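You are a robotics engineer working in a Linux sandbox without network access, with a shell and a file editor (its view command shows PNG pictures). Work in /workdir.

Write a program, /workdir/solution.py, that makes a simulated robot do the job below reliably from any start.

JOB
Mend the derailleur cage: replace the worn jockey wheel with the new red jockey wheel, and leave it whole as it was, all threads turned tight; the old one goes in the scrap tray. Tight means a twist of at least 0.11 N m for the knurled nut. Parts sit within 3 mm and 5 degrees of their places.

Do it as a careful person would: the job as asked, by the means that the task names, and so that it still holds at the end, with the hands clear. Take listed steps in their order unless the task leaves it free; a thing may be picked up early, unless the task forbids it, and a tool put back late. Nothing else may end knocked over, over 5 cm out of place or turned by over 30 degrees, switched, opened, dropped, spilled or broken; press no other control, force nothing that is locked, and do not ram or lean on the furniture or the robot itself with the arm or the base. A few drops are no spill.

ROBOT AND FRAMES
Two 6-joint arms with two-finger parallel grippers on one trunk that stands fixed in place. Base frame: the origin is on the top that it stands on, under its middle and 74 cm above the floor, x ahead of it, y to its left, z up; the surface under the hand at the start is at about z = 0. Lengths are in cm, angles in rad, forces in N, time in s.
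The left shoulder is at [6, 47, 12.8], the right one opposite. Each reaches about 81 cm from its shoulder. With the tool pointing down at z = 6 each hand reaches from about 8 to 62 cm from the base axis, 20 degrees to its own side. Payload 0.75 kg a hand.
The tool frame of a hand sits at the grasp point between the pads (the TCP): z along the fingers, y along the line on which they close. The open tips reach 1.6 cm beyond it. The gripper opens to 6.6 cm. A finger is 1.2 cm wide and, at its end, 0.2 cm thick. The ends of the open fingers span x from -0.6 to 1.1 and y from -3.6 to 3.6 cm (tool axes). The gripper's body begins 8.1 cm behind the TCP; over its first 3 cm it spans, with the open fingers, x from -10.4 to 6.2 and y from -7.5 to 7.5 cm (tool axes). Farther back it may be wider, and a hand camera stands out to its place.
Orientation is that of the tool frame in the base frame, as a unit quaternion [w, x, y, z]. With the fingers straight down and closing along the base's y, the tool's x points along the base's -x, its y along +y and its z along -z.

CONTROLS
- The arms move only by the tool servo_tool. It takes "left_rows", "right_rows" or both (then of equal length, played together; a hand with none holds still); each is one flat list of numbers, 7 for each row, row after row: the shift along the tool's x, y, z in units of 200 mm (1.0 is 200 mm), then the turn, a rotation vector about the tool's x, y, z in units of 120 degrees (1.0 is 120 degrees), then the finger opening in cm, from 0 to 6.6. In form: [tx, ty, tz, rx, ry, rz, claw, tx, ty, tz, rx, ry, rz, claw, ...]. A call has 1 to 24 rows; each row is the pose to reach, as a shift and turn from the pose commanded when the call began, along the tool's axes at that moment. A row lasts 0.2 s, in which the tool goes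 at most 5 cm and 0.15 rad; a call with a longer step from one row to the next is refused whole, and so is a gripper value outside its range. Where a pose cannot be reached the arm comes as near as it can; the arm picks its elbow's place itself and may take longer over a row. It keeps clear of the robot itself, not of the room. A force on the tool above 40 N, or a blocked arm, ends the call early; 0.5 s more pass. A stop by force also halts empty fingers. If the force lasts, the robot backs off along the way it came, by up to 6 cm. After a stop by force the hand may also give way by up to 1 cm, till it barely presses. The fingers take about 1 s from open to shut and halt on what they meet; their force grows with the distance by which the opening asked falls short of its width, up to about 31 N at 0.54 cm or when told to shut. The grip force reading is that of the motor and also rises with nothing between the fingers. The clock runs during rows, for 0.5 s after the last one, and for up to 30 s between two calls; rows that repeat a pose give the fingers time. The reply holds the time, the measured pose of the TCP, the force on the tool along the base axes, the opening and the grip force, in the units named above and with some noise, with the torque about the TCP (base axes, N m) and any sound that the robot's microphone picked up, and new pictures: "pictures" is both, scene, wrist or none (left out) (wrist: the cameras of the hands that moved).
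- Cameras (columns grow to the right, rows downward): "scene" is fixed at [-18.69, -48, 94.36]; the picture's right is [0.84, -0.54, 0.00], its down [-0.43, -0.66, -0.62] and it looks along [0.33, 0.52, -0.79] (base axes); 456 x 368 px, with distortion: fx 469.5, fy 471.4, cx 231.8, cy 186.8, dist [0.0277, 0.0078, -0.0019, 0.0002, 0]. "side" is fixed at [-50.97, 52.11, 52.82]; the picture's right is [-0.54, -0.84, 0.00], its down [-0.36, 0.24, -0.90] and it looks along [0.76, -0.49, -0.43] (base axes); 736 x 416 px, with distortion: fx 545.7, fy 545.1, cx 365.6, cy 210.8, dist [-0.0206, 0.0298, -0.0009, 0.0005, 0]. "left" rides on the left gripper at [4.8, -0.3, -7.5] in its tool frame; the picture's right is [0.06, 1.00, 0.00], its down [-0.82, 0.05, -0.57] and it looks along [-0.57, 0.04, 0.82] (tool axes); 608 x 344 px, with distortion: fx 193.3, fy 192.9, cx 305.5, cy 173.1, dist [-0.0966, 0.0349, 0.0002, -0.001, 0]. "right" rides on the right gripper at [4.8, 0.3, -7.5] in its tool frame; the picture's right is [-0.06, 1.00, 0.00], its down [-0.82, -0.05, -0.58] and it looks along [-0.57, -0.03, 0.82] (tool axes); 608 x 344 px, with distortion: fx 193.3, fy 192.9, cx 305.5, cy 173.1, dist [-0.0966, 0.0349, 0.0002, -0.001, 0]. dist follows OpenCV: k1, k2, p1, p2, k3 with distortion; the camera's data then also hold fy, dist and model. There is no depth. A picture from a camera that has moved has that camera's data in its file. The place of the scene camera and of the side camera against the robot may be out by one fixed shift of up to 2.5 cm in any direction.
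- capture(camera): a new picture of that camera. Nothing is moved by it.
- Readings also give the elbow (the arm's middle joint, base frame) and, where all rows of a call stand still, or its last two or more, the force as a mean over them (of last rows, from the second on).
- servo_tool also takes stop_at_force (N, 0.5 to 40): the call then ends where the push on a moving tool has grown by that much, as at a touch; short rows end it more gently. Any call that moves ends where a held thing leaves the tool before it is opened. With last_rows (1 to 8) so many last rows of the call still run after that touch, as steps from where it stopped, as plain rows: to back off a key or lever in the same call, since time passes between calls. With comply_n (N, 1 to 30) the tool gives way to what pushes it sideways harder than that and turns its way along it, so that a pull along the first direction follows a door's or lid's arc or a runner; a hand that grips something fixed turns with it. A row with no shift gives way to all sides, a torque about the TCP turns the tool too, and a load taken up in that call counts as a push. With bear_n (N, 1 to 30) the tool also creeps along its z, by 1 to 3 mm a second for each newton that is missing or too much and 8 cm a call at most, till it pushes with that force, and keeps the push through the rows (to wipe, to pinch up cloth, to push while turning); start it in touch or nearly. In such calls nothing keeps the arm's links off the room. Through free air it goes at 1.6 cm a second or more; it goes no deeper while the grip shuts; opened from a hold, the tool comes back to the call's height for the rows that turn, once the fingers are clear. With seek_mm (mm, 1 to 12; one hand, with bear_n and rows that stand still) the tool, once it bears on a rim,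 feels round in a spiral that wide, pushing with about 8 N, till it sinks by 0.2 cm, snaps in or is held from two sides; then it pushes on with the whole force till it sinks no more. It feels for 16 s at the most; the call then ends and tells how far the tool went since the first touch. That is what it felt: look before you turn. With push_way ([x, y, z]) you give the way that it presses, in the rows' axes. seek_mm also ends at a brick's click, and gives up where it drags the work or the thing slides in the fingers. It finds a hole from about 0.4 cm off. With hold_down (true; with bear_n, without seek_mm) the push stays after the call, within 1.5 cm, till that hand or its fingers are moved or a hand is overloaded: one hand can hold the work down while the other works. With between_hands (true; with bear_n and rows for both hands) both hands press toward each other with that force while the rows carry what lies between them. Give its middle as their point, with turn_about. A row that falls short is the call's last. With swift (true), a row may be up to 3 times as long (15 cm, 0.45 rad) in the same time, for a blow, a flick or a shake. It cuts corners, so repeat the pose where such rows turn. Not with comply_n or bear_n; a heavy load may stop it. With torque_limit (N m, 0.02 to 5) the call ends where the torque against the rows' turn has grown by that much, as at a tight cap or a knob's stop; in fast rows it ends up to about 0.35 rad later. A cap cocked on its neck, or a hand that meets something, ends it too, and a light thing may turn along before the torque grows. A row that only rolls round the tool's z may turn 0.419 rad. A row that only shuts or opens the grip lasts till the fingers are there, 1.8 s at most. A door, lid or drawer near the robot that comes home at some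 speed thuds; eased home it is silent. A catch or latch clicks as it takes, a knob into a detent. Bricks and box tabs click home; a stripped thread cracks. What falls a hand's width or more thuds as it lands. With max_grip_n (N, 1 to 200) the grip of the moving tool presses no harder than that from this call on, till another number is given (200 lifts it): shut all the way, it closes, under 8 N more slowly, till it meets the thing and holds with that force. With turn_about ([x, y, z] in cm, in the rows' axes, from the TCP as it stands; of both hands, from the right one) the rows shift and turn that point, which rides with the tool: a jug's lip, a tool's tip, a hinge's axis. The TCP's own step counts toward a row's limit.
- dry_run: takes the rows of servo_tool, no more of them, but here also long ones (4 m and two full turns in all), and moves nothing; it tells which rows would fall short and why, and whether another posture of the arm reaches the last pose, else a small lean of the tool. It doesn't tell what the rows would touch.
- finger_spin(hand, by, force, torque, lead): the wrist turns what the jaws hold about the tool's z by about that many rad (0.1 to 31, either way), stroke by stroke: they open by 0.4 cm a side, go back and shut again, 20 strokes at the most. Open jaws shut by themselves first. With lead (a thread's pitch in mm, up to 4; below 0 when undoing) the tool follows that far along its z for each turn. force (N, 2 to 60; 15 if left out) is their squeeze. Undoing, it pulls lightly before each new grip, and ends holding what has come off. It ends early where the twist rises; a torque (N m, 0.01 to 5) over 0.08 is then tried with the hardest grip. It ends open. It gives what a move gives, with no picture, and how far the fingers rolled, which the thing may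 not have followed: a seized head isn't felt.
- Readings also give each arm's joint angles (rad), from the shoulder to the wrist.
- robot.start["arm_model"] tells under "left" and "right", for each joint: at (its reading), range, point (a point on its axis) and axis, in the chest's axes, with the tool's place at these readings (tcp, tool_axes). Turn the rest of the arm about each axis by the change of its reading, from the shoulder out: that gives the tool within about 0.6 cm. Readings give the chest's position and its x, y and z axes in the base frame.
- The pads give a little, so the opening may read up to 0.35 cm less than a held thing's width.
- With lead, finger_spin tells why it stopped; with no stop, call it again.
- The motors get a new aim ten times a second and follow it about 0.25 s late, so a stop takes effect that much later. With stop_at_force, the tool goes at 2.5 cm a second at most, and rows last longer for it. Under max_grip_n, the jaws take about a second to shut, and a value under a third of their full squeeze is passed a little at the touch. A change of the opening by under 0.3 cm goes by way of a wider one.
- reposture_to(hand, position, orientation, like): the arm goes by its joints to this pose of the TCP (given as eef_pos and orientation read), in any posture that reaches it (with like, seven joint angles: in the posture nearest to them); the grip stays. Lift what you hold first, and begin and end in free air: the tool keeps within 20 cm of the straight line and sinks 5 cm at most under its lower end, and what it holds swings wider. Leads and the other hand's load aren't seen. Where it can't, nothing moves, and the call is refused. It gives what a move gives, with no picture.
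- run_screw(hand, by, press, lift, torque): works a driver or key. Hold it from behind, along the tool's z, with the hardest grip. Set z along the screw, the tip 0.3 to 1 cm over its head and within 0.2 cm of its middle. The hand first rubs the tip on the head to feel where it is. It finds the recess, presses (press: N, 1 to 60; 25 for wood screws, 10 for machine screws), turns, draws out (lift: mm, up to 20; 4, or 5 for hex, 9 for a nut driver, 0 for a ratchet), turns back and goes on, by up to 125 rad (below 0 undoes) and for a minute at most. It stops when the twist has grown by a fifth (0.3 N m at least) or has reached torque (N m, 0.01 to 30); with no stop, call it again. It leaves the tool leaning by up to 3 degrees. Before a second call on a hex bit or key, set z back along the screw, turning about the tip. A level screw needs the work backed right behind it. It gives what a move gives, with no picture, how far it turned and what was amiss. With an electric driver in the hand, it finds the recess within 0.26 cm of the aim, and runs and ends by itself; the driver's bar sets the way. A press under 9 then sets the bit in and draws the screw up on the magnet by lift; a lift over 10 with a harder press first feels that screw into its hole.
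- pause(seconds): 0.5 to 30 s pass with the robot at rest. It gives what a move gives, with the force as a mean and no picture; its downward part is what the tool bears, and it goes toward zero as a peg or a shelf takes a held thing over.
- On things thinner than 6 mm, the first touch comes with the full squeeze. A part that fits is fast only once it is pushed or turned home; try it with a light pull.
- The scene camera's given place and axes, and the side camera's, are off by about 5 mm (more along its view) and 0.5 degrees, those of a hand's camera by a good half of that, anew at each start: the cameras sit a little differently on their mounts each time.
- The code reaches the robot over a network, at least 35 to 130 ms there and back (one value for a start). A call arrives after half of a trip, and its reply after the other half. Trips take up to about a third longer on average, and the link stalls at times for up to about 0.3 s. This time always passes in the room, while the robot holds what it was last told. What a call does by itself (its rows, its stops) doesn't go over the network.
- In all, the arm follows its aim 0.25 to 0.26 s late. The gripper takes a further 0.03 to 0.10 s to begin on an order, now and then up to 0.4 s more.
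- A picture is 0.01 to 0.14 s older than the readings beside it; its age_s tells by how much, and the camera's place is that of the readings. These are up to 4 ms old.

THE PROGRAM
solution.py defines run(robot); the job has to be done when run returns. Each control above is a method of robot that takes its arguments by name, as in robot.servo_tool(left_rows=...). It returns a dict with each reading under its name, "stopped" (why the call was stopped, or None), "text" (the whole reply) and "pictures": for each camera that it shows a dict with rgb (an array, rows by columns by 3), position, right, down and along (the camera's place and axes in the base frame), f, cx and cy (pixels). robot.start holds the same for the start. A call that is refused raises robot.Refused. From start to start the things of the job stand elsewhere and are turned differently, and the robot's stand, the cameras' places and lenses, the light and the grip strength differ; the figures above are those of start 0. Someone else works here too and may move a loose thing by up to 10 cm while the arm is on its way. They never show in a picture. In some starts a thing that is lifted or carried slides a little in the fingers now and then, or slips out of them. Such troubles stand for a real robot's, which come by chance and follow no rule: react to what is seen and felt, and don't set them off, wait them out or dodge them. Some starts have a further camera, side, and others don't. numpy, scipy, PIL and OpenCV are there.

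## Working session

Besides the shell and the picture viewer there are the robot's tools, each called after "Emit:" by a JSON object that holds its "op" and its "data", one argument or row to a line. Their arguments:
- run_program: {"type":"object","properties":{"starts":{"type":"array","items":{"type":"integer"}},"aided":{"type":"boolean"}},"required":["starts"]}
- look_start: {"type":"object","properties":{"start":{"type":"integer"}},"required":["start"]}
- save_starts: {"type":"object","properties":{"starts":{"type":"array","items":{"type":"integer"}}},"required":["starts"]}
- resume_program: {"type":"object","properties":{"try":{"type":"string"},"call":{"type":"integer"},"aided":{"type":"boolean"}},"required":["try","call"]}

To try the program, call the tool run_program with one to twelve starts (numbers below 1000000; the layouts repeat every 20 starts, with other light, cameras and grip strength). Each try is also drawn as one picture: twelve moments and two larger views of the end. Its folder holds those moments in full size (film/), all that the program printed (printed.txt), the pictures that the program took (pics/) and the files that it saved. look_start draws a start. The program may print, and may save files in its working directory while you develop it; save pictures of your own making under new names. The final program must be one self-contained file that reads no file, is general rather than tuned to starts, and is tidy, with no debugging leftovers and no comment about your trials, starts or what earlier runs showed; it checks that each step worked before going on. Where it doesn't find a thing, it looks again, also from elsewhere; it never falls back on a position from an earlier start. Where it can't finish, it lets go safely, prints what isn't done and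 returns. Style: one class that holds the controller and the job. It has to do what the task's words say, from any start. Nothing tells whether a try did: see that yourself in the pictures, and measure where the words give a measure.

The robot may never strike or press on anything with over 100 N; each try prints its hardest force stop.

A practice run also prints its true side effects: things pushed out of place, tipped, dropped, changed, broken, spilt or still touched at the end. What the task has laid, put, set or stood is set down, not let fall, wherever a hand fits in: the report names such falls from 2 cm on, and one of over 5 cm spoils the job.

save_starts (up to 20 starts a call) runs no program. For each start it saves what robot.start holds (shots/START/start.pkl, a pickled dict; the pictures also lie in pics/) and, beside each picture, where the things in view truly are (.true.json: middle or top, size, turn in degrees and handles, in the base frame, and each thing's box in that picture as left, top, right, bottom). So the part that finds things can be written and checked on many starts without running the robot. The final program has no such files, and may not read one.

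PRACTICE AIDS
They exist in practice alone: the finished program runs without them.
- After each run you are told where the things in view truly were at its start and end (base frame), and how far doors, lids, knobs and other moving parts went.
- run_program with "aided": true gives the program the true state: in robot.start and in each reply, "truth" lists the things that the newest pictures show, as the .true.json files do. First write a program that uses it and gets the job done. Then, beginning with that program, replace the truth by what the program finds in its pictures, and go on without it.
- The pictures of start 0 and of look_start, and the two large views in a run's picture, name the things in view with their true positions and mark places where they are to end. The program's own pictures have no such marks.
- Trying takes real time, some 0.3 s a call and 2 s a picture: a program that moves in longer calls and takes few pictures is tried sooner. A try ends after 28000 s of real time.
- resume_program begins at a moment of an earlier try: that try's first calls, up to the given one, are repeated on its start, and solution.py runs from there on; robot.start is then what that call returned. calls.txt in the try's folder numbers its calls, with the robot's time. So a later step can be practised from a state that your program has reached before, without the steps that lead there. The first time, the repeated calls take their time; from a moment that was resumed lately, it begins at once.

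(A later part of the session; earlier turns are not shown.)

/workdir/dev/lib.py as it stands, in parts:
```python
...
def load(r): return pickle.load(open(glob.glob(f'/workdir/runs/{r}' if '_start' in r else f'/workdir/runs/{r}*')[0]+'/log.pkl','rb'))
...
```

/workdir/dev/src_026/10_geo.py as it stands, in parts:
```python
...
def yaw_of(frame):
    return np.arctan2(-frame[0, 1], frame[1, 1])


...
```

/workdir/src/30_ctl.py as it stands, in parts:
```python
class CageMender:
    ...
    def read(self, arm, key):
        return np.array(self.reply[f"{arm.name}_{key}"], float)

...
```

```bash
cd /workdir && cat > dev/nuts2.py <<'E'
import sys; exec(open('/workdir/dev/lib.py').read())
import os
R=[]
for d in sorted(sum([glob.glob(f'/workdir/runs/{r}_start*') for r in sys.argv[1:]],[])):
    L=load(os.path.basename(d))
    for i,e in enumerate(L):
        if e['tag'].endswith('start_nut/roll'):
            k=i
            while not L[k].get('pictures'): k-=1
            t0=[t for t in L[k]['truth'] if 'nut' in t['name'] and t['centre'][2]>8.5][0]
            k=i+1; pulls=[]
            while 'comes_up' in L[k]['tag']: pulls.append(L[k]['right_contact_force'][2]); k+=1
            fin=None; fz=[]
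            for x in L[k:]:
                if x['tag'].endswith('start_nut/roll'): break
                if x['tag'].endswith('screw_on/roll'): fz.append(round(x['right_contact_force'][2]))
                if x.get('pictures'):
                    c=[t for t in x['truth'] if 'nut' in t['name'] and t['centre'][2]>7 and abs(t['centre'][1]-t0['centre'][1])<1]
                    if c: fin=c[0]
            if fin: R.append((round((t0['yaw']-fin['yaw']+60)%360-60),os.path.basename(d),t0['yaw'],t0['tilt'],'yaw0 %.0f'%np.degrees(yaw_of(L[i-1]['tool'])),'F',L[i-1]['right_contact_force'],e['right_contact_force'],'dz %.2f'%(e['tool'][2,3]-L[i-1]['tool'][2,3]),'pull',pulls))
for r in sorted(R): print(*r)
E
python3 dev/nuts2.py 013 025 026 031 034
```

```text
-52 034_start8 -6.0 0 yaw0 -180 F [-0.3, -1.7, 9.5] [-1.3, -0.4, 7.3] dz -0.08 pull [-4.2, -17.4, -1.8]
-5 013_start15 -4.0 0 yaw0 -46 F [0.8, 3.2, -0.6] [-0.2, 3.4, 0.0] dz -0.07 pull []
-3 034_start8 -3.0 0 yaw0 -180 F [-1.0, -0.1, 11.2] [-1.2, -1.5, 9.9] dz -0.07 pull [-5.4, -15.6, -2.3]
-2 031_start423 -1.0 0 yaw0 -180 F [0.2, 0.1, 5.6] [-0.6, -0.1, 4.4] dz -0.05 pull [-2.1, -12.4, -1.5]
1 026_start11 -3.0 0 yaw0 -180 F [0.3, -1.5, 6.5] [2.0, -4.2, 8.9] dz -0.04 pull [-10.4, 2.2]
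2 026_start4 0.0 1 yaw0 -180 F [0.2, 0.2, 8.8] [-0.1, 0.5, 3.5] dz -0.07 pull [-11.9, 0.9]
2 031_start322 0.0 0 yaw0 -180 F [-1.4, -6.1, 17.8] [-0.8, -6.7, 13.7] dz -0.09 pull [-0.8, -11.2, 4.5]
11 031_start120 -5.0 1 yaw0 -180 F [0.0, 0.2, 3.5] [0.4, 3.0, 4.2] dz -0.07 pull [-7.7, -1.0]
16 031_start322 -5.0 1 yaw0 -180 F [-0.7, -0.3, 7.1] [-0.9, 2.4, 5.9] dz -0.06 pull [-1.7, -15.2, -3.2]
34 013_start1 82.0 1 yaw0 -45 F [0.1, 2.6, 0.2] [-0.3, 0.1, -0.1] dz 0.02 pull []
50 013_start6 86.0 0 yaw0 -45 F [-0.4, 0.0, 0.0] [0.7, -1.1, -0.6] dz 0.05 pull []
51 026_start14 -30.0 0 yaw0 180 F [-0.3, -0.8, 6.0] [0.8, -1.4, 9.4] dz -0.07 pull [-8.7, -3.1]
51 026_start4 -5.0 1 yaw0 180 F [-0.2, 4.3, 6.9] [-1.0, 3.1, 3.6] dz -0.07 pull [-10.6, -0.2]
54 025_start3 -11.0 1 yaw0 -180 F [-1.7, 1.1, 8.4] [-1.2, 3.4, 9.0] dz -0.11 pull [-7.1, 2.7]
54 026_start12 0.0 0 yaw0 180 F [-1.4, 4.2, 5.7] [-0.4, 2.3, 5.0] dz -0.10 pull [-12.8, -1.6]
55 026_start12 -4.0 0 yaw0 -180 F [0.3, 0.1, 8.1] [-1.4, 0.4, 8.7] dz -0.08 pull [-5.3, -15.5, 3.8]
55 031_start120 -18.0 0 yaw0 -180 F [-0.2, -0.4, 7.1] [-0.6, 0.6, 4.7] dz -0.06 pull [-10.1, -5.0]
55 031_start221 -27.0 0 yaw0 -180 F [-0.4, 0.6, 6.2] [-2.0, -1.5, 3.6] dz -0.09 pull [-5.9, -11.7, 4.1]
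58 026_start16 -18.0 0 yaw0 -180 F [0.9, 3.6, 10.1] [0.9, 1.3, 4.9] dz -0.07 pull [-0.3, -8.9, 2.7]
59 013_start2 86.0 0 yaw0 -46 F [0.2, 4.2, -0.4] [0.1, 3.7, -0.2] dz -0.04 pull []
59 026_start11 -10.0 1 yaw0 180 F [2.0, 3.1, 5.5] [2.2, 4.8, 4.5] dz -0.08 pull [-7.5, 3.0]
66 031_start8 -3.0 0 yaw0 180 F [-1.1, -1.3, 7.6] [-1.4, -0.7, 4.3] dz -0.05 pull [-12.7, -7.0]
68 026_start9 -5.0 0 yaw0 180 F [0.8, 2.5, 6.2] [2.3, 4.7, 0.5] dz -0.08 pull [-15.3, -4.2]
68 031_start8 -6.0 1 yaw0 -180 F [-0.3, 1.8, 0.7] [-0.1, 2.9, 2.6] dz -0.14 pull [-16.5, -5.5]
69 026_start13 -5.0 0 yaw0 180 F [-0.6, 1.1, 4.6] [-1.5, 1.3, 2.0] dz -0.09 pull [-10.3, -6.3]
69 026_start14 -11.0 1 yaw0 -180 F [-1.0, -2.0, 6.2] [-1.0, -2.1, 5.6] dz -0.07 pull [-5.3, -18.4, 1.7]
69 026_start16 -21.0 0 yaw0 -180 F [-1.4, 2.7, 4.8] [-1.0, 2.2, -0.3] dz -0.04 pull [-15.0, -8.3]
69 026_start7 -5.0 1 yaw0 180 F [1.0, 1.6, 5.9] [1.7, -1.2, 2.2] dz -0.08 pull [-4.5, -16.4, 0.3]
69 026_start9 -25.0 0 yaw0 -180 F [1.2, 1.9, 8.0] [1.4, 1.2, 6.6] dz -0.07 pull [-10.0, -3.3]
70 026_start10 -4.0 1 yaw0 180 F [2.5, 4.7, 2.3] [3.0, 11.7, 0.6] dz -0.10 pull [-8.2, -1.1]
70 026_start10 1.0 0 yaw0 180 F [0.3, 6.4, 5.0] [3.1, 6.4, 6.0] dz -0.05 pull [-9.8, -4.0]
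70 026_start7 -4.0 0 yaw0 -180 F [-1.3, 0.6, 9.2] [-1.2, -0.4, 6.6] dz -0.07 pull [-15.6, -5.4]
70 031_start19 -33.0 1 yaw0 180 F [-0.5, -0.9, 4.2] [-1.0, -3.1, 5.5] dz -0.07 pull [-5.1, -11.5, 2.8]
71 025_start3 -51.0 1 yaw0 180 F [2.3, 1.8, 8.9] [2.3, 1.9, 3.2] dz -0.08 pull [-9.0, -1.5]
71 025_start5 -43.0 0 yaw0 -180 F [-1.9, -1.2, 8.4] [-1.7, -1.7, 2.8] dz -0.07 pull [-10.8, -5.4]
71 026_start13 1.0 0 yaw0 180 F [-0.3, -2.3, 10.5] [0.7, -2.9, 7.4] dz -0.09 pull [-13.5, -4.9]
71 031_start221 -31.0 0 yaw0 -180 F [1.3, 1.4, 9.4] [2.5, 2.5, 4.5] dz -0.05 pull [-11.2, -3.7]
72 025_start5 -33.0 0 yaw0 180 F [-0.3, 1.9, 6.0] [0.8, 0.9, 2.0] dz -0.09 pull [-9.9, 2.1]
72 031_start18 -3.0 1 yaw0 180 F [-0.1, -1.4, 11.3] [-0.1, -1.8, 8.0] dz -0.05 pull [-10.3, -1.0]
```

```bash
cd /workdir && ls && cat mk.sh && wc -l src/*.py && cat src/10_geo.py src/30_ctl.py
```

```text
__pycache__
dev
mk.sh
pics
runs
shots
solution.py
src
start0
tools_truth.py
v
#!/bin/bash
# mk.sh [experiment]  -> dev build
cd /workdir; cat src/[1-8]*.py src/90_dev.py ${1:+dev/$1.py} > solution.py; python3 -m py_compile solution.py
python3 dev/names.py
  137 src/10_geo.py
  204 src/20_vis.py
  107 src/25_parts.py
  184 src/30_ctl.py
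  534 src/40_job.py
   55 src/90_dev.py
 1221 total
"""Mend a derailleur cage: swap its worn jockey wheel for the new red one.

Lengths are in cm and poses are 4 x 4 matrices. Unless said otherwise they are
given in the jig frame: its origin is on the table under the middle of the cage,
y runs along the cage and z points up.
"""
from types import SimpleNamespace as Record

import cv2
import numpy as np
from scipy.spatial.transform import Rotation

UP = np.array([0.0, 0.0, 1.0])
JOINTS = [0, 1, 3, 4, 5, 6]
FRICTION = np.array([4.3, 10., 6.5, 0.7, 0.5, 4.5]) * 1e-3  # rad by which a joint trails its aim
SAG = np.array([0, 20 / 45, 9 / 30, 0, 0, 0]) * 1e-3        # rad for each cm of overhang
TIP = 1.63                                                  # finger tips beyond the TCP
OPEN = 6.6
CLEAR = 11.5                                                # TCP height that carries a part over the cage

# Edges of one finger in the tool frame, with y counted from its pad: start, end, free side.
FINGER_EDGES = [
    ([0.80, 0.0, 1.60], [-0.12, 0.0, 1.60], [0, -1, 0]),
    ([-0.15, 0.003, 1.60], [-2.30, 0.599, -4.36], [0, -1, 0]),
    ([0.84, 0.308, 1.49], [1.65, 1.913, -2.36], [0, 1, 0]),
    ([-1.72, 2.502, -4.85], [-1.22, 2.311, -3.68], [0, -1, 0]),
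    ([2.505, 1.53, -4.375], [2.555, 2.66, -4.33], [0, 0, 1]),
]

# The gripper's body is a cross as seen from above: points along its bars, in the tool frame.
BODY = [[x, 0, 0] for x in (-10.4, -8, -5, -2, 3, 6.2)] + [[x, y, 0] for x in (-1, 1) for y in (-7.5, -4, 4, 7.5)]

BOARD_X, BOARD_Y, BOARD_TOP, BOARD_BEVEL = (-4.0, 8.5), (-8.0, 11.5), 1.5, 0.15
SCREW_INSET, SCREW_RADIUS, SCREW_TOP = 1.2, 0.38, 1.53
STUDS = np.array([[0, -4.2, 0], [0, 4.2, 0]])
STUD_TOP, PITCH = 7.75, 0.1
SNUG, TIGHT = 0.08, 0.16  # N m; tight has a margin over the 0.11 asked for
REST_TOP = 1.8
LOOKOUTS = [(4, 20), (4, 5), (8, 30), (14, 10), (-2, 26), (4, -8)]  # places to search from, y towards the arm
TRAY_HALF, TRAY_FLOOR, TRAY_TOP = np.array([5.0, 6.5]), 0.4, 3.0


# ---------------------------------------------------------------- geometry

def turn(vector):
    return Rotation.from_rotvec(vector).as_matrix()


def rotvec(matrix):
    return Rotation.from_matrix(matrix).as_rotvec()


def norm(vector):
    return np.linalg.norm(vector, axis=-1)


def pose(place=(0, 0, 0), axes=np.eye(3)):
    result = np.eye(4)
    result[:3, :3] = Rotation.from_matrix(axes).as_matrix()
    result[:3, 3] = place
    return result


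def upright(place, yaw=0.0):
    return pose(place, turn(UP * yaw))


def hanging(place, yaw=0.0):
    """A tool pose with the fingers down; at yaw 0 they close along y."""
    return upright(place, yaw) @ np.diag([-1.0, 1, -1, 1])


def inv(matrix):
    return np.linalg.inv(matrix)


def carry(frame, points):
    return np.asarray(points, float) @ frame[:3, :3].T + frame[:3, 3]


def gap(start, end):
    """Shift and turn that lead from one pose to another."""
    return np.r_[end[:3, 3] - start[:3, 3], rotvec(end[:3, :3] @ start[:3, :3].T)]


def nudged(frame, step):
    step = np.r_[step, np.zeros(6 - len(step))]
    return pose(frame[:3, 3] + step[:3], turn(step[3:]) @ frame[:3, :3])


def yaw_of(frame):
    return np.arctan2(-frame[0, 1], frame[1, 1])


def wrapped(angle, period=2 * np.pi):
    return (angle + period / 2) % period - period / 2


def beyond_board(points):
    """How far points lie outside the jig's board, seen from above; below zero over it."""
    bounds = np.array([BOARD_X, BOARD_Y])
    return (abs(points[..., :2] - bounds.mean(1)) - np.ptp(bounds, axis=1) / 2).max(-1)


def crossing(lines):
    """The point nearest to some lines, each given by two of its points."""
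    across = [np.eye(3) - np.outer(b - a, b - a) / norm(b - a) ** 2 for a, b in lines]
    return np.linalg.solve(sum(across), sum(matrix @ a for matrix, (a, _) in zip(across, lines)))


def forward(chain, angles):
    """Tool pose and Jacobian of an arm, in the base frame."""
    frame, axes, points = np.eye(4), [], []
    for axis, point, angle in zip(chain.axes, chain.points, angles - chain.angles):
        axes.append(frame[:3, :3] @ axis)
        points.append(carry(frame, point))
        hinge = np.eye(4)
        hinge[:3, :3] = cv2.Rodrigues(axis * angle)[0]
        hinge[:3, 3] = point - hinge[:3, :3] @ point
        frame = frame @ hinge
    tool = frame @ chain.tool
    return tool, np.c_[np.cross(axes, tool[:3, 3] - points), axes].T


def inverse(chain, goal, angles):
    """Joint angles near the given ones that bring the tool to the goal."""
    for _ in range(40):
        tool, jacobian = forward(chain, angles)
        step = np.linalg.solve(jacobian.T @ jacobian + 1e-5 * np.eye(6), jacobian.T @ gap(tool, goal))
        angles = angles + step / max(1.0, norm(step) / 0.4)
        if norm(step) < 1e-3:
            break
    return angles


def sag(chain, angles):
    return SAG * forward(chain, angles)[1][2]


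class CageMender:
    """Drives both arms through the repair."""

    def __init__(self, robot):
        self.robot = robot
        self.reply = robot.start
        self.right, self.left = self.make_arm("right"), self.make_arm("left")
        self.parts, self.tray = [], None

    # ------------------------------------------------------------ arms

    def make_arm(self, name):
        model = self.reply["arm_model"][name]
        chest = pose(self.reply["chest position"], np.array(self.reply["chest axes"]).T)
        axes = np.array(model["axis"])[JOINTS] @ chest[:3, :3].T
        chain = Record(angles=np.array(model["at"])[JOINTS], points=carry(chest, model["point"])[JOINTS],
                       axes=axes / norm(axes)[:, None], tool=chest @ pose(model["tcp"], np.array(model["tool_axes"]).T))
        arm = Record(name=name, side=np.sign(chain.points[0, 1]), chain=chain, base=np.eye(4), offsets=np.zeros(6),
                     lag=np.zeros(6), claw=OPEN, sightings=[], load=None, hold=None)
        picture = self.robot.capture(camera=name)["pictures"][name]
        black = picture["rgb"][-30:, np.r_[30:100, -100:-30]].mean((0, 1))
        arm.gains = black.mean() / black
        arm.mount = inv(self.read_tool(arm)) @ camera_pose(picture)
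        arm.finger_fits = [Record(frame=arm.mount, information=np.diag(np.repeat([0.4, 0.007], 3) ** -2.0))]
        return arm

    def read(self, arm, key):
        return np.array(self.reply[f"{arm.name}_{key}"], float)

    def read_tool(self, arm):
        axes = Rotation.from_quat(np.roll(self.read(arm, "orientation"), -1)).as_matrix()
        return pose(self.read(arm, "eef_pos"), axes)

    def angles(self, arm):
        return inverse(arm.chain, self.read_tool(arm), self.read(arm, "joint angles")[JOINTS])

    def tool(self, arm):
        """Where the tool truly is, as far as the calibration knows."""
        return arm.base @ forward(arm.chain, self.angles(arm) + arm.offsets)[0]

    def move(self, arm, goal, claw=None, stride=3.0, rest=1, touching=False, **options):
        """Go straight to the goal, leading each joint by its sag and friction. False if stopped."""
        arm.claw = arm.claw if claw is None else claw
        chain, start, angles = arm.chain, self.tool(arm), self.angles(arm)
        spin = np.r_[0, 0, 0, UP] * (wrapped(yaw_of(goal) - yaw_of(start) - angles[5]) + angles[5])
        way = gap(start, nudged(goal, -spin))
        count = int(max(norm(way[:3]) / stride, (norm(way[3:]) + norm(spin)) / 0.12)) + 1
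        aims = [angles + sag(chain, angles) + arm.lag]
        for k in range(1, count + 1):
            stage = nudged(nudged(start, way * k / count), spin * k / count)
            ahead = inverse(chain, inv(arm.base) @ stage, angles + arm.offsets) - arm.offsets
            arm.lag = np.clip(arm.lag + 4 * (ahead - angles), -FRICTION, FRICTION)
            angles = ahead
            aims.append(angles + sag(chain, angles) + arm.lag)
        aims += aims[-1:] * rest
        for first in range(0, len(aims) - 1, 24):
            origin, *rows = [forward(chain, aim)[0] for aim in aims[first:first + 25]]
            if not self.servo(arm, [gap(np.eye(4), inv(origin) @ row) for row in rows], **options):
                return False
        arm.lag = np.clip(arm.lag + angles - self.angles(arm), *np.outer([-1, 1], FRICTION + 0.06 * touching))
        return True

    def servo(self, arm, steps, **options):
        rows = [float(value) for step in steps for value in (*step[:3] / 20, *step[3:] / np.radians(120), arm.claw)]
        self.reply = self.robot.servo_tool(**{f"{arm.name}_rows": rows}, **options)
        if self.reply["stopped"]:
            arm.lag = np.zeros(6)
        if arm.load and self.read(arm, "gripper_width") < arm.load.width - 0.45:
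            part, arm.load = arm.load, None
            part.frame, part.mounted = self.tool(arm) @ arm.hold, False
            part.frame[2, 3] = 0
            raise RuntimeError(f"the {part.name} slipped out of the fingers")
        return not self.reply["stopped"]

    def settle(self, arm, goal, within=0.05, tries=12):
        """Correct the tool's place until it rests on the goal; the last tries may end a little farther off."""
        for count in range(tries + 4):
            miss = gap(self.tool(arm), goal)
            if max(norm(miss[:2]), abs(miss[2]), 3 * norm(miss[3:])) < within + 0.015 * max(count + 4 - tries, 0):
                return
            if norm(self.read(arm, "contact_force")) > 11 or not self.move(arm, goal):
                return

    def roll(self, arm, angle, rise=0.0, pace=0.4, **options):
        """Turn the tool about its own axis, anticlockwise as seen from above."""
        shares = np.linspace(0, 1, int(abs(angle) / pace) + 2)[1:, None]
        arm.lag[5] = -np.sign(angle) * FRICTION[5]
        return self.servo(arm, shares * [0, 0, -rise, 0, 0, -angle], **options)

    def roll_to(self, arm, yaw):
        self.roll(arm, yaw - np.pi / 2 - wrapped(yaw_of(self.tool(arm)) - np.pi / 2))

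    def fingers(self, arm, claw, **options):
        arm.claw = claw
        self.servo(arm, np.zeros((2, 6)), **options)
        return float(self.read(arm, "gripper_width"))

    # ------------------------------------------------------------ calibration

    def look(self, arm):
        picture = self.robot.capture(camera=arm.name)["pictures"][arm.name]
        view = make_view(picture, self.tool(arm) @ arm.mount, arm.gains)
        mask_fingers(view, self.tool(arm), float(self.read(arm, "gripper_width")))
        return view

    def sight_fingers(self, arm, view):
        """Learn how the camera sits on the hand from the outline of the empty fingers."""
        own = Record(**{**vars(view), "camera": arm.mount, "clear": np.ones_like(view.clear)})
        outline = finger_outline(float(self.read(arm, "gripper_width")))
        fit = fit_outline(own, outline, arm.mount, np.repeat([0.4, 0.007], 3), (30, 20, 12, 8, 4, 2, 2))
        if fit.count > 60 and fit.share > 0.8:
            arm.finger_fits.append(Record(frame=arm.mount @ inv(fit.frame) @ arm.mount, information=fit.information))

    def sight_board(self, arm, view, reaches=(6, 3, 2)):
        """Fix the camera's pose by the jig's board and refine the calibration with it."""
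        for stage in (reaches, (2, 2)):
            fit = fit_outline(view, board_outline(view), view.camera, np.repeat([2.0, 0.1], 3), stage)
            view.camera = view.camera @ inv(fit.frame) @ view.camera
        good = fit.count > 90 and fit.share > 0.8
        if good:
            blur = inv(fit.information + 1e-3 * np.eye(6)) + np.diag(np.repeat([0.015, 0.001], 3) ** 2)
            arm.sightings.append(Record(angles=self.angles(arm), frame=view.camera, information=inv(blur)))
            self.calibrate(arm)
        view.camera = self.tool(arm) @ arm.mount
        return good

    def calibrate(self, arm):
        """Fit the joints' zero errors, the base's pose and the camera's mount to all sightings."""
        def lever(offset):
            matrix = np.eye(6)
            matrix[:3, 3:] = np.cross(np.eye(3), offset).T
            return matrix

        for _ in range(4):
            level = np.r_[0, 0, arm.base[2, 3], np.cross(UP, arm.base[:3, 2])]
            doubt = np.array([0.05] * 6 + [5, 5, 0.5, 0.02, 0.02, 0.3])
            terms = [(np.eye(18)[:12], -np.r_[arm.offsets, level], np.diag(doubt ** -2))]
            terms += [(np.eye(18)[12:], gap(arm.mount, fit.frame), fit.information) for fit in arm.finger_fits]
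            for sighting in arm.sightings:
                tool, jacobian = forward(arm.chain, sighting.angles + arm.offsets)
                tool = arm.base @ tool
                camera = tool @ arm.mount
                slopes = np.c_[lever(camera[:3, 3] - tool[:3, 3]) @ np.kron(np.eye(2), arm.base[:3, :3]) @ jacobian,
                               lever(camera[:3, 3] - arm.base[:3, 3]), np.kron(np.eye(2), tool[:3, :3])]
                terms.append((slopes, gap(camera, sighting.frame), sighting.information))
            step = np.linalg.solve(sum(slopes.T @ weight @ slopes for slopes, _, weight in terms),
                                   sum(slopes.T @ weight @ miss for slopes, miss, weight in terms))
            arm.offsets = arm.offsets + step[:6]
            arm.base, arm.mount = nudged(arm.base, step[6:12]), nudged(arm.mount, step[12:])
            if norm(step) < 0.1:
                break

    def find_jig(self, arm):
        """Find the jig with this hand's camera; from then on the arm works in the jig frame."""
        arm.base, arm.sightings = np.eye(4), []
        middle = (self.left.chain.points[0] + self.right.chain.points[0]) / 2 * [1, 1, 0] + [8, 0, 0]
        fixed = [make_view(picture, camera_pose(picture), 1.0)
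                 for name, picture in self.robot.start["pictures"].items() if name in ("scene", "side")]
        guesses = sorted((find_board(view, middle) for view in fixed), key=lambda guess: -guess[1])
        spots = [jig[:3, 3] for jig, _ in guesses if norm(jig[:3, 3] - middle) < 15]
        for spot in spots + [middle + [0, arm.side * y, 0] for y in (0, 12, -6)]:
            self.move(arm, hanging([max(spot[0], middle[0] - 2), spot[1] + 4 * arm.side, 17]), OPEN, rest=2)
            view = self.look(arm)
            self.sight_fingers(arm, view)
            arm.base = inv(find_board(view, spot)[0])
            view.camera = self.tool(arm) @ arm.mount
            if self.sight_board(arm, view, (25, 25, 15, 8, 4)):
                return
            arm.base = np.eye(4)
        raise RuntimeError("the derailleur's jig was not found")

    def get_bearings(self, arm):
        """Calibrate an arm by looking at the jig from several sides."""
        self.find_jig(arm)
        for x, y, z, yaw, claw in ((0, 2, 12, 0, 4.5), (0, -4, 12, 0.3, OPEN), (1, 4, 12, -0.8, 3.0), (2, 9, 12, -1.5, OPEN),
                                   (2, 3, 16, -1.5, 4.5), (0, 9, 12, -0.4, OPEN)):
            self.move(arm, hanging([x, arm.side * y, z], arm.side * yaw), claw, rest=3)
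            view = self.look(arm)
            self.sight_fingers(arm, view)
            self.sight_board(arm, view, (25, 15, 8, 4))
        if len(arm.sightings) < 4 or len(arm.finger_fits) < 3:
            raise RuntimeError(f"the {arm.name} hand could not be calibrated")
```

```bash
cd /workdir && cat src/40_job.py | head -420
```

```text
    # ------------------------------------------------------------ finding things

    def travel(self, arm, goal, claw=None, within=1.5):
        """Go to the goal over the top of the cage and round the robot's trunk."""
        tool = self.tool(arm)
        if norm(gap(tool, goal)[:2]) > 1 or norm(gap(tool, goal)[3:]) > 0.1:
            start, end = (nudged(frame, UP * max(CLEAR - frame[2, 3], 0)) for frame in (tool, goal))
            if tool[2, 3] < CLEAR - 0.5:
                self.move(arm, start, stride=1.5)
            way = gap(start, end)[:3]
            shares = np.linspace(0, 1, 11)
            outward = (start[:3, 3] + shares[:, None] * way - arm.base[:3, 3]) * [1, 1, 0]
            k = norm(outward).argmin()
            if norm(outward[k]) < min(13.5, *norm(outward[[0, -1]]) - 0.8):
                self.move(arm, hanging(start[:3, 3] + shares[k] * way + outward[k] * (15 / norm(outward[k]) - 1),
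                                       yaw_of(start) + shares[k] * wrapped(yaw_of(end) - yaw_of(start))))
            self.move(arm, end, claw)
        care = {"stop_at_force": 18} if goal[2, 3] < CLEAR - 2 else {}
        if not self.move(arm, goal, claw, stride=1.5, rest=2, **care) or norm(gap(self.tool(arm), goal)[:3]) > within:
            raise RuntimeError(f"the {arm.name} hand did not get there")

    def easy_yaw(self, arm, place):
        """The yaw at which the wrist is in the middle of its range."""
        way = place - carry(arm.base, arm.chain.points[0])
        return np.arctan2(way[1], way[0])

    def free_yaw(self, arm, place, choices=None, trouble=lambda yaw: 0):
        """A yaw that is easy on the wrist and keeps the hand off the trunk and the back of the bench."""
        easy = self.easy_yaw(arm, place)
        liked = 0 if beyond_board(place) < 0 and choices is None else easy
        inward = (arm.base[:3, 3] - place)[:2]

        def awkwardness(yaw):
            body = carry(inv(arm.base) @ hanging(place, yaw), BODY)
            behind = norm(inward) < 16 and arm.side * (np.arctan2(inward[1], inward[0]) - yaw) > 0
            return (abs(yaw - liked) + max(0, 6.5 - norm(body[:, :2]).min()) ** 2 / 2 + 5 * behind
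                    + max(0, body[:, 0].max() - 30) + trouble(yaw))

        return min(-arm.side * np.arange(-2, 11) * np.pi / 12 if choices is None else choices, key=awkwardness)

    def look_down(self, arm, place, yaw=None, height=CLEAR):
        """Put the camera nearly over a place and look."""
        goal = hanging([*place[:2], height], self.free_yaw(arm, place) if yaw is None else yaw)
        self.travel(arm, goal @ pose([0.16 * (height + 7.5 - place[2]) - arm.mount[0, 3], 0, 0]),
                    None if arm.load else OPEN, within=6)
        return self.look(arm)

    def parking_place(self, arm, part):
        """A bare place near the cage with room for the part and the fingers."""
        if part.name == "nut":
            return np.array([5.8, part.stud[1] / 2 - 2, BOARD_TOP])
        cell = 0.25
        for centre in np.array([[4.0, -18, 0], [10, -8, 0], [8, -26, 0]]):
            points, colours, seen = plan_view(self.look_down(arm, centre, np.pi / 2, 18), centre, 20, cell)
            tint = warmth(cv2.blur(colours, (3, 3)))
            table = np.median(tint[seen & (tint < 0)])
            bare = (seen & (abs(tint - table) < 0.45 * abs(table)) & (beyond_board(points) > 0)).astype(np.uint8)
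            if not part.round:
                bare = cv2.erode(bare, np.ones((int(7 / cell), 1)))
            room = cv2.distanceTransform(bare, cv2.DIST_L2, 5) * cell
            in_base = carry(inv(arm.base), points)
            fit = ((room > 3.4) & (norm(in_base) > 17) & (in_base[..., 0] < 25)
                   & (abs(norm((in_base - arm.chain.points[0])[..., :2]) - 36) < 14))
            if fit.any():
                merit = 2 * np.minimum(room, 4.5) + 2 * np.minimum(norm(in_base), 22) - norm(points - STUDS[0])
                return points[fit][merit[fit].argmax()]
        raise RuntimeError("there is no room to put it down")

    def survey(self, arm, last_seen):
        """Look at the bench from above, one stretch after another: yields each place with its view."""
        places = [np.array([x, arm.side * y, 0.0]) for x, y in LOOKOUTS]
        for place in places if last_seen is None else [last_seen[:3, 3], *places]:
            yield place, self.look_down(arm, place, height=18)

    def locate(self, arm, part):
        """Find a loose part, first where it was last seen and then all round."""
        if part.frame is not None and self.examine(arm, part, part.frame):
            return
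        for place, view in self.survey(arm, part.frame):
            guesses = spot_part(view, part, np.r_[place[:2], BOARD_TOP / 2], 16)
            guesses += [guess for guess in spot_part(view, part, UP * part.seat, 7) if abs(guess.frame[0, 3]) < 3]
            for guess in sorted(guesses, key=lambda guess: -guess.match)[:4]:
                if guess.match > 0.6 and self.could_lie(arm, part, guess.frame) and self.examine(arm, part, guess.frame):
                    return
        raise RuntimeError(f"the {part.name} was not found")

    def could_lie(self, arm, part, frame):
        """False for places out of reach and for those of parts that look alike."""
        place = frame[:3, 3]
        in_base = carry(inv(arm.base), place)
        taken = [*STUDS, *(other.frame[:3, 3] for other in self.parts if other is not part and other.round)]
        return (norm((place - part.stud)[:2]) < 0.5 or not part.round or norm((taken - place)[:, :2]).min() > 1) \
            and in_base[0] < 36 and norm(in_base - arm.chain.points[0]) < 62 and -1 < place[2] < STUD_TOP + 0.6

    def examine(self, arm, part, frame):
        """Fix a part's height from two sides, and its pose with the hand ready above it."""
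        def seen(view, reach):
            guesses = spot_part(view, part, frame[:3, 3], reach)
            return fit_part(view, part, guesses[0].frame).frame if guesses and guesses[0].match > 0.62 else None

        yaw, sights = self.grip_yaw(arm, part, frame), []
        aside = turn(UP * yaw)[:, 1]
        aside *= np.sign(aside @ (carry(arm.base, [18, 14 * arm.side, 0]) - frame[:3, 3]))
        for shift in (5, 0):
            view = self.look_down(arm, frame[:3, 3] + shift * aside, yaw)
            frame = seen(view, 2.5)
            if frame is None:
                return False
            sights.append((view.camera[:3, 3], frame[:3, 3] + UP * part.height))
        place = frame[:3, 3] = crossing(sights) - UP * part.height
        out('triangulated', part.name, place)  # DEV
        if not self.could_lie(arm, part, frame):
            return False
        if norm((place - part.stud)[:2]) < 0.3 and place[2] > part.seat - 0.6:
            part.mounted = True
            part.frame = pose(part.stud + UP * (np.clip(place[2], part.seat, STUD_TOP) if part.name == "nut" else part.seat))
            return True
        for level in [BOARD_TOP] if beyond_board(place) < 0 else [TRAY_FLOOR] if self.in_tray(place) else [0, REST_TOP]:
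            if abs(place[2] - level) < 0.6:
                frame[2, 3] = level
        part.yaw = self.grip_yaw(arm, part, frame, view)
        self.travel(arm, hanging(frame[:3, 3] + UP * (TIP + 3.6), part.yaw), min(part.width + 2, OPEN))
        frame = seen(self.look(arm), 1.5)
        if frame is not None:
            part.frame = frame
        return frame is not None

    def grip_yaw(self, arm, part, frame, view=None):
        """The yaw to take a part at; given a view, one where the ground beside it is bare."""
        place = frame[:3, 3]
        if not part.round or self.in_tray(place):
            needed, middle = yaw_of(self.tray) if part.round else yaw_of(frame) + np.pi / 2, -arm.side * np.pi / 3
            return self.free_yaw(arm, place, middle + wrapped(needed + np.array([0, np.pi]) - middle))
        if view is None:
            return self.free_yaw(arm, place)
        ground = np.median(sample(view.image, project(view, ring(place, part.width / 2 + 0.7)[:1]))[0], axis=0)
        prints = [[x, side * (part.width / 2 + y), 0] for x in (-0.4, 0.3, 1.1) for y in (0.4, 0.8, 1.2) for side in (-1, 1)]

        def clutter(yaw):
            colours = sample(view.image, project(view, carry(hanging(place, yaw), [prints])))[0]
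            return 8 * np.mean((abs(warmth(colours) - warmth(ground)) > 0.08) | (abs(dark(colours) - dark(ground)) > 2.5))

        return self.free_yaw(arm, place, trouble=clutter)

    def find_tray(self, arm):
        for place, view in self.survey(arm, self.tray):
            tray, whole = spot_tray(view, place)
            if tray is not None and norm((tray[:3, 3] - place)[:2]) > 1:
                tray, whole = spot_tray(self.look_down(arm, tray[:3, 3], height=20), tray[:3, 3])
            out('tray', whole, tray is not None and (tray[:3, 3], np.degrees(yaw_of(tray))))  # DEV
            if whole:
                self.tray = tray
                return
        raise RuntimeError("the scrap tray was not found")

    def in_tray(self, place):
        return self.tray is not None and np.all(abs(carry(inv(self.tray), place)[:2]) < TRAY_HALF)

    def worn_stud(self, arm):
        """The stud whose wheel is not red."""
        for y in (0, -3, 3):
            view = self.look_down(arm, np.array([0, y, 6.0]), 0, 14)
            shares = [(red(sample(view.image, project(view, ring(stud + 5.8 * UP, 1.9)[:1]))) > 0.5).mean() for stud in STUDS]
            out('red shares', shares)  # DEV
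            if np.ptp(shares) > 0.15:
                return STUDS[np.argmin(shares)]
        raise RuntimeError("the worn wheel was not told from the good one")

    # ------------------------------------------------------------ handling

    def touch_down(self, arm, goal, beyond):
        """Go down by small steps till the tool bears on something, at most so far beyond the goal."""
        self.move(arm, nudged(goal, UP * 0.3), stride=0.5, touching=True)
        for depth in np.arange(-0.1, beyond + 0.6, 0.15):
            above = gap(goal, self.tool(arm))[2]
            if self.push(arm) > 4 and above > 0.2 - depth:
                return True
            if above < -beyond:
                break
            self.move(arm, nudged(goal, -UP * depth), stride=0.2, touching=True)
        return False

    def grip(self, arm, part, yaw):
        """Come down round a part, feel for the ground under a loose one, and shut the fingers."""
        def tips_at(height):
            return hanging(part.frame[:3, 3] + UP * (height + TIP), yaw)

        self.travel(arm, tips_at(part.bite + 1.4), min(part.width + 1.3, OPEN))
        self.settle(arm, tips_at(part.bite + 1.4), 0.15)
        if not part.mounted:
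            ground = tips_at(0 if part.round else part.height)
            if self.touch_down(arm, ground, 0.3):
                out('ground', part.name, '%.2f' % gap(ground, self.tool(arm))[2])  # DEV
                part.frame[2, 3] += min(gap(ground, self.tool(arm))[2], 0.35)
        self.move(arm, tips_at(part.bite + 0.05), stride=0.5, touching=True)
        self.settle(arm, tips_at(part.bite), 0.06)
        miss = gap(self.tool(arm), tips_at(part.bite))
        if norm(miss[:2]) > 0.3 or abs(miss[2]) > 0.4 * part.height:
            raise RuntimeError(f"the fingers did not get round the {part.name}")
        if not -0.4 < self.fingers(arm, 0) - part.width < 0.15:
            raise RuntimeError(f"the fingers did not shut on the {part.name}")
        self.take(arm, part)

    def take(self, arm, part):
        """Note that the fingers hold the part, and how."""
        tool = self.tool(arm)
        arm.load, arm.hold = part, inv(tool) @ upright(part.frame[:3, 3], yaw_of(tool) - np.pi / 2)
        arm.hold[1, 3] = 0

    def lift(self, arm, height):
        tool = self.tool(arm)
        self.move(arm, nudged(tool, UP), stride=0.3, touching=True)
        if self.push(arm) < -9 or not self.move(arm, nudged(tool, UP * height), stride=0.5):
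            raise RuntimeError(f"the {arm.load.name} is stuck")
        arm.load.mounted = False

    def check_hold(self, arm):
        """See how the part lies in the fingers."""
        part, tool, view = arm.load, self.tool(arm), self.look(arm)
        frames = [tool @ arm.hold]
        frames += [nudged(frames[0], gap(frames[0], guess.frame)[:3])
                   for guess in spot_part(view, part, self.foot(arm), 0.8)[:1]]
        fit = max((fit_part(view, part, frame) for frame in frames), key=lambda fit: fit.count)
        out('hold', part.name, gap(arm.hold, inv(tool) @ fit.frame) * [1, 1, 1, 57, 57, 57], fit.count, '%.2f %.2f' % (fit.share, fit.cover), true_hold(self, arm))  # DEV
        if fit.cover > 0.55:
            arm.hold = inv(tool) @ fit.frame
        return view

    def holding_at(self, arm, place, yaw):
        """The tool pose that brings the held part's foot level onto a place."""
        return upright(place, yaw - np.pi / 2) @ inv(arm.hold)

    def foot(self, arm):
        return (self.tool(arm) @ arm.hold)[:3, 3]

    def push(self, arm):
        return self.read(arm, "contact_force")[2]

    def let_go(self, arm):
        part, tool = arm.load, self.tool(arm)
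        part.frame, arm.load = tool @ arm.hold, None
        self.move(arm, tool, touching=True)
        self.fingers(arm, min(part.width + 1.3, OPEN))
        self.move(arm, nudged(tool, UP * 3), stride=1.0)

    def set_down(self, arm, place):
        """Lower the held part till it stands on the place, and let go."""
        part = arm.load
        goal = self.holding_at(arm, place, self.grip_yaw(arm, part, pose(place)))
        self.travel(arm, nudged(goal, UP * 4))
        self.move(arm, nudged(goal, UP * 0.6), stride=0.5, stop_at_force=14)
        self.settle(arm, nudged(goal, UP * 0.6), 0.2)
        if self.foot(arm)[2] > place[2] + 1:
            raise RuntimeError("something is in the way")
        self.touch_down(arm, goal, 0.6)
        self.let_go(arm)
        part.frame[2, 3] = place[2]

    def slide_on(self, arm, place, yaw):
        """Lower the held part over the stud onto its place, backing off and aiming anew where it catches."""
        part = arm.load
        self.travel(arm, self.holding_at(arm, np.r_[place[:2], STUD_TOP + 1], yaw))
        self.sight_board(arm, self.check_hold(arm))
        level, catches = STUD_TOP + 0.15, 0
        while catches < 24:
            aim = place + 0.045 * np.sqrt(max(catches - 2, 0)) * turn(UP * 2.4 * catches)[0]
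            self.settle(arm, self.holding_at(arm, np.r_[aim[:2], level], yaw), 0.05 if level > STUD_TOP else 0.08)
            level = max(level - 0.45, place[2] - 0.1)
            self.move(arm, self.holding_at(arm, np.r_[aim[:2], level], yaw), stride=0.15, touching=True)
            reached = self.foot(arm)[2]
            out('peck', part.name, catches, self.foot(arm) - place, '%.2f' % (level - place[2]), self.read(arm, 'contact_force'))  # DEV
            if reached < place[2] + 0.12:
                return
            if self.push(arm) > 3.5:
                level, catches = reached + 0.15, catches + 1
                self.move(arm, self.holding_at(arm, np.r_[aim[:2], level], yaw))
        raise RuntimeError(f"the {part.name} does not go over the stud")

    # ------------------------------------------------------------ steps of the job

    def grip_nut(self, arm, nut, yaw, back=0.0):
        goal = hanging(nut.frame[:3, 3] + UP * (nut.bite + TIP), yaw) @ pose([back, 0, 0])
        self.move(arm, goal, stride=0.5)
        self.settle(arm, goal, 0.06 if back else 0.09)
        if not -0.6 < self.fingers(arm, 0.7) - nut.width < 0.15:
            raise RuntimeError("the fingers did not shut on the nut")

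    def wrench(self, arm, nut, way):
        """Give a nut a short, strong turn; true if it withstood the twist that counts as tight.

        Pressed into the notch between the fingers' edges, it takes more twist than between their pads.
        """
        yaw = self.easy_yaw(arm, nut.stud) - 0.1 - 0.25 * way
        self.roll_to(arm, yaw)
        self.fingers(arm, 4.5)
        self.grip_nut(arm, nut, yaw, 0.55)
        press = np.array([-0.7, -0.4 * way, -0.1, 0, 0, 0])
        self.servo(arm, [press / 2, press])
        withstood = way < 0 and not self.roll(arm, -0.5, pace=0.1, torque_limit=TIGHT)
        if withstood or way > 0:
            self.roll(arm, -0.3 if withstood else 0.5, pace=0.15)
        self.servo(arm, [-press / 2, -press])
        self.fingers(arm, 4.5)
        self.move(arm, hanging(nut.frame[:3, 3] + UP * (nut.height + TIP), yaw), stride=0.5)
        self.fingers(arm, 3.0)
        return withstood

    def unscrew(self, arm, nut):
        """Slacken a nut and turn it back, half a turn at a time, till a light pull lifts it."""
        self.travel(arm, hanging(nut.stud + UP * CLEAR), 3.0)
        self.sight_board(arm, self.look(arm))
        for _ in range(8):
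            self.grip_nut(arm, nut, 0)
            if self.roll(arm, 0.6, pace=0.1, torque_limit=SNUG):
                break
            self.fingers(arm, 3.0)
            for _ in range(2):
                self.wrench(arm, nut, 1)
        else:
            raise RuntimeError("the nut does not come loose")
        for _ in range(24):
            self.fingers(arm, 3.0)
            self.roll_to(arm, 0)
            self.grip_nut(arm, nut, 0)
            self.roll(arm, np.pi, PITCH / 2)
            nut.frame[2, 3] = min(nut.frame[2, 3] + PITCH / 2, STUD_TOP)
            if nut.frame[2, 3] > STUD_TOP - 0.1 and self.comes_up(arm, nut):
                return
        raise RuntimeError("the nut does not come off")

    def comes_up(self, arm, nut):
        """Pull lightly on a gripped nut."""
        tool = self.tool(arm)
        for pull in (0.35, 0.7, 1.0):
            self.move(arm, nudged(tool, UP * pull), touching=True)
            if self.push(arm) < -7:
                break
            if self.tool(arm)[2, 3] > tool[2, 3] + 0.35:
                nut.frame[2, 3] += gap(tool, self.tool(arm))[2]
                nut.mounted = False
                self.take(arm, nut)
                return True
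        arm.load, nut.mounted = None, True
        self.move(arm, nudged(tool, -UP * 0.05), touching=True)
        return False

    def take_off(self, arm, part):
        """Take a part off its stud, or pick it up where it lies."""
        if not part.mounted:
            self.locate(arm, part)
        if not part.mounted:
            self.grip(arm, part, part.yaw)
        elif part.name == "nut":
            self.unscrew(arm, part)
        else:
            yaw = 0 if part.round else np.pi / 2
            self.travel(arm, hanging(part.stud + UP * CLEAR, yaw), min(part.width + 1.3, OPEN))
            self.sight_board(arm, self.look(arm))
            self.grip(arm, part, yaw)
        self.lift(arm, min(STUD_TOP + 1.8 - part.frame[2, 3], 4.2))
        self.check_hold(arm)

    def put_aside(self, part):
        place = self.parking_place(self.right, part)
        self.take_off(self.right, part)
        self.set_down(self.right, place)

    def step_back(self, arm):
        """Take an arm out of the other's way."""
        self.travel(arm, arm.base @ hanging([16, arm.side * 27, 20], -arm.side))

    def carry_to_tray(self, arm):
        """Bring the held wheel over the tray's middle, keeping it low once it is clear of the jig."""
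        for _ in range(4):
            place = np.r_[self.tray[:2, 3], TRAY_TOP + 1]
            yaw = self.grip_yaw(arm, arm.load, self.tray)
            way = np.linspace(np.r_[self.foot(arm)[:2], place[2]], place, 40)
            self.travel(arm, self.holding_at(arm, [*way[beyond_board(way) > 4.5], place][0], yaw))
            self.move(arm, self.holding_at(arm, place, yaw), stride=1.5, rest=2)
            tray, whole = spot_tray(self.look(arm), place)
            out('tray low', whole, tray is not None and (tray[:3, 3], np.degrees(yaw_of(tray))))  # DEV
            if whole and norm(gap(tray, self.tray)[:2]) < 1.2:
                return
            self.find_tray(arm)
        raise RuntimeError("the scrap tray is not seen under the hand")

    def scrap(self, wheel):
        arm = self.left
        self.step_back(self.right)
        self.find_tray(arm)
        if not wheel.mounted:
            self.locate(arm, wheel)
        place = wheel.frame[:3, 3]
        if self.in_tray(place) and abs(carry(inv(self.tray), place)[1]) > 1.3:
            print("The worn wheel lies in the scrap tray, too near its wall to be taken up again.")
        else:
            self.take_off(arm, wheel)
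            self.carry_to_tray(arm)
            place = self.tray[:3, 3]
            self.set_down(arm, place)
            if not self.lies_at(self.look_down(arm, place, self.grip_yaw(arm, wheel, self.tray)), wheel, place, 3.5):
                raise RuntimeError("the worn wheel is not seen in the tray")
        self.step_back(arm)

    def lies_at(self, view, part, place, within):
        out('lies', part.name, [(round(float(g.match), 2), g.frame[:3, 3] - place) for g in spot_part(view, part, place, within + 1)])  # DEV
        return any(guess.match > 0.6 and norm(guess.frame[:3, 3] - place) < within
                   for guess in spot_part(view, part, place, within + 1))

    def put_on(self, part):
        arm, place, yaw = self.right, part.stud + UP * part.seat, 0 if part.round else np.pi / 2
        self.take_off(arm, part)
        self.slide_on(arm, place, yaw)
        self.let_go(arm)
        if not self.lies_at(self.look_down(arm, place, 0), part, place, 0.3):
            raise RuntimeError(f"the {part.name} is not seen in its place")
        part.mounted = True

    def start_nut(self, arm, nut):
```

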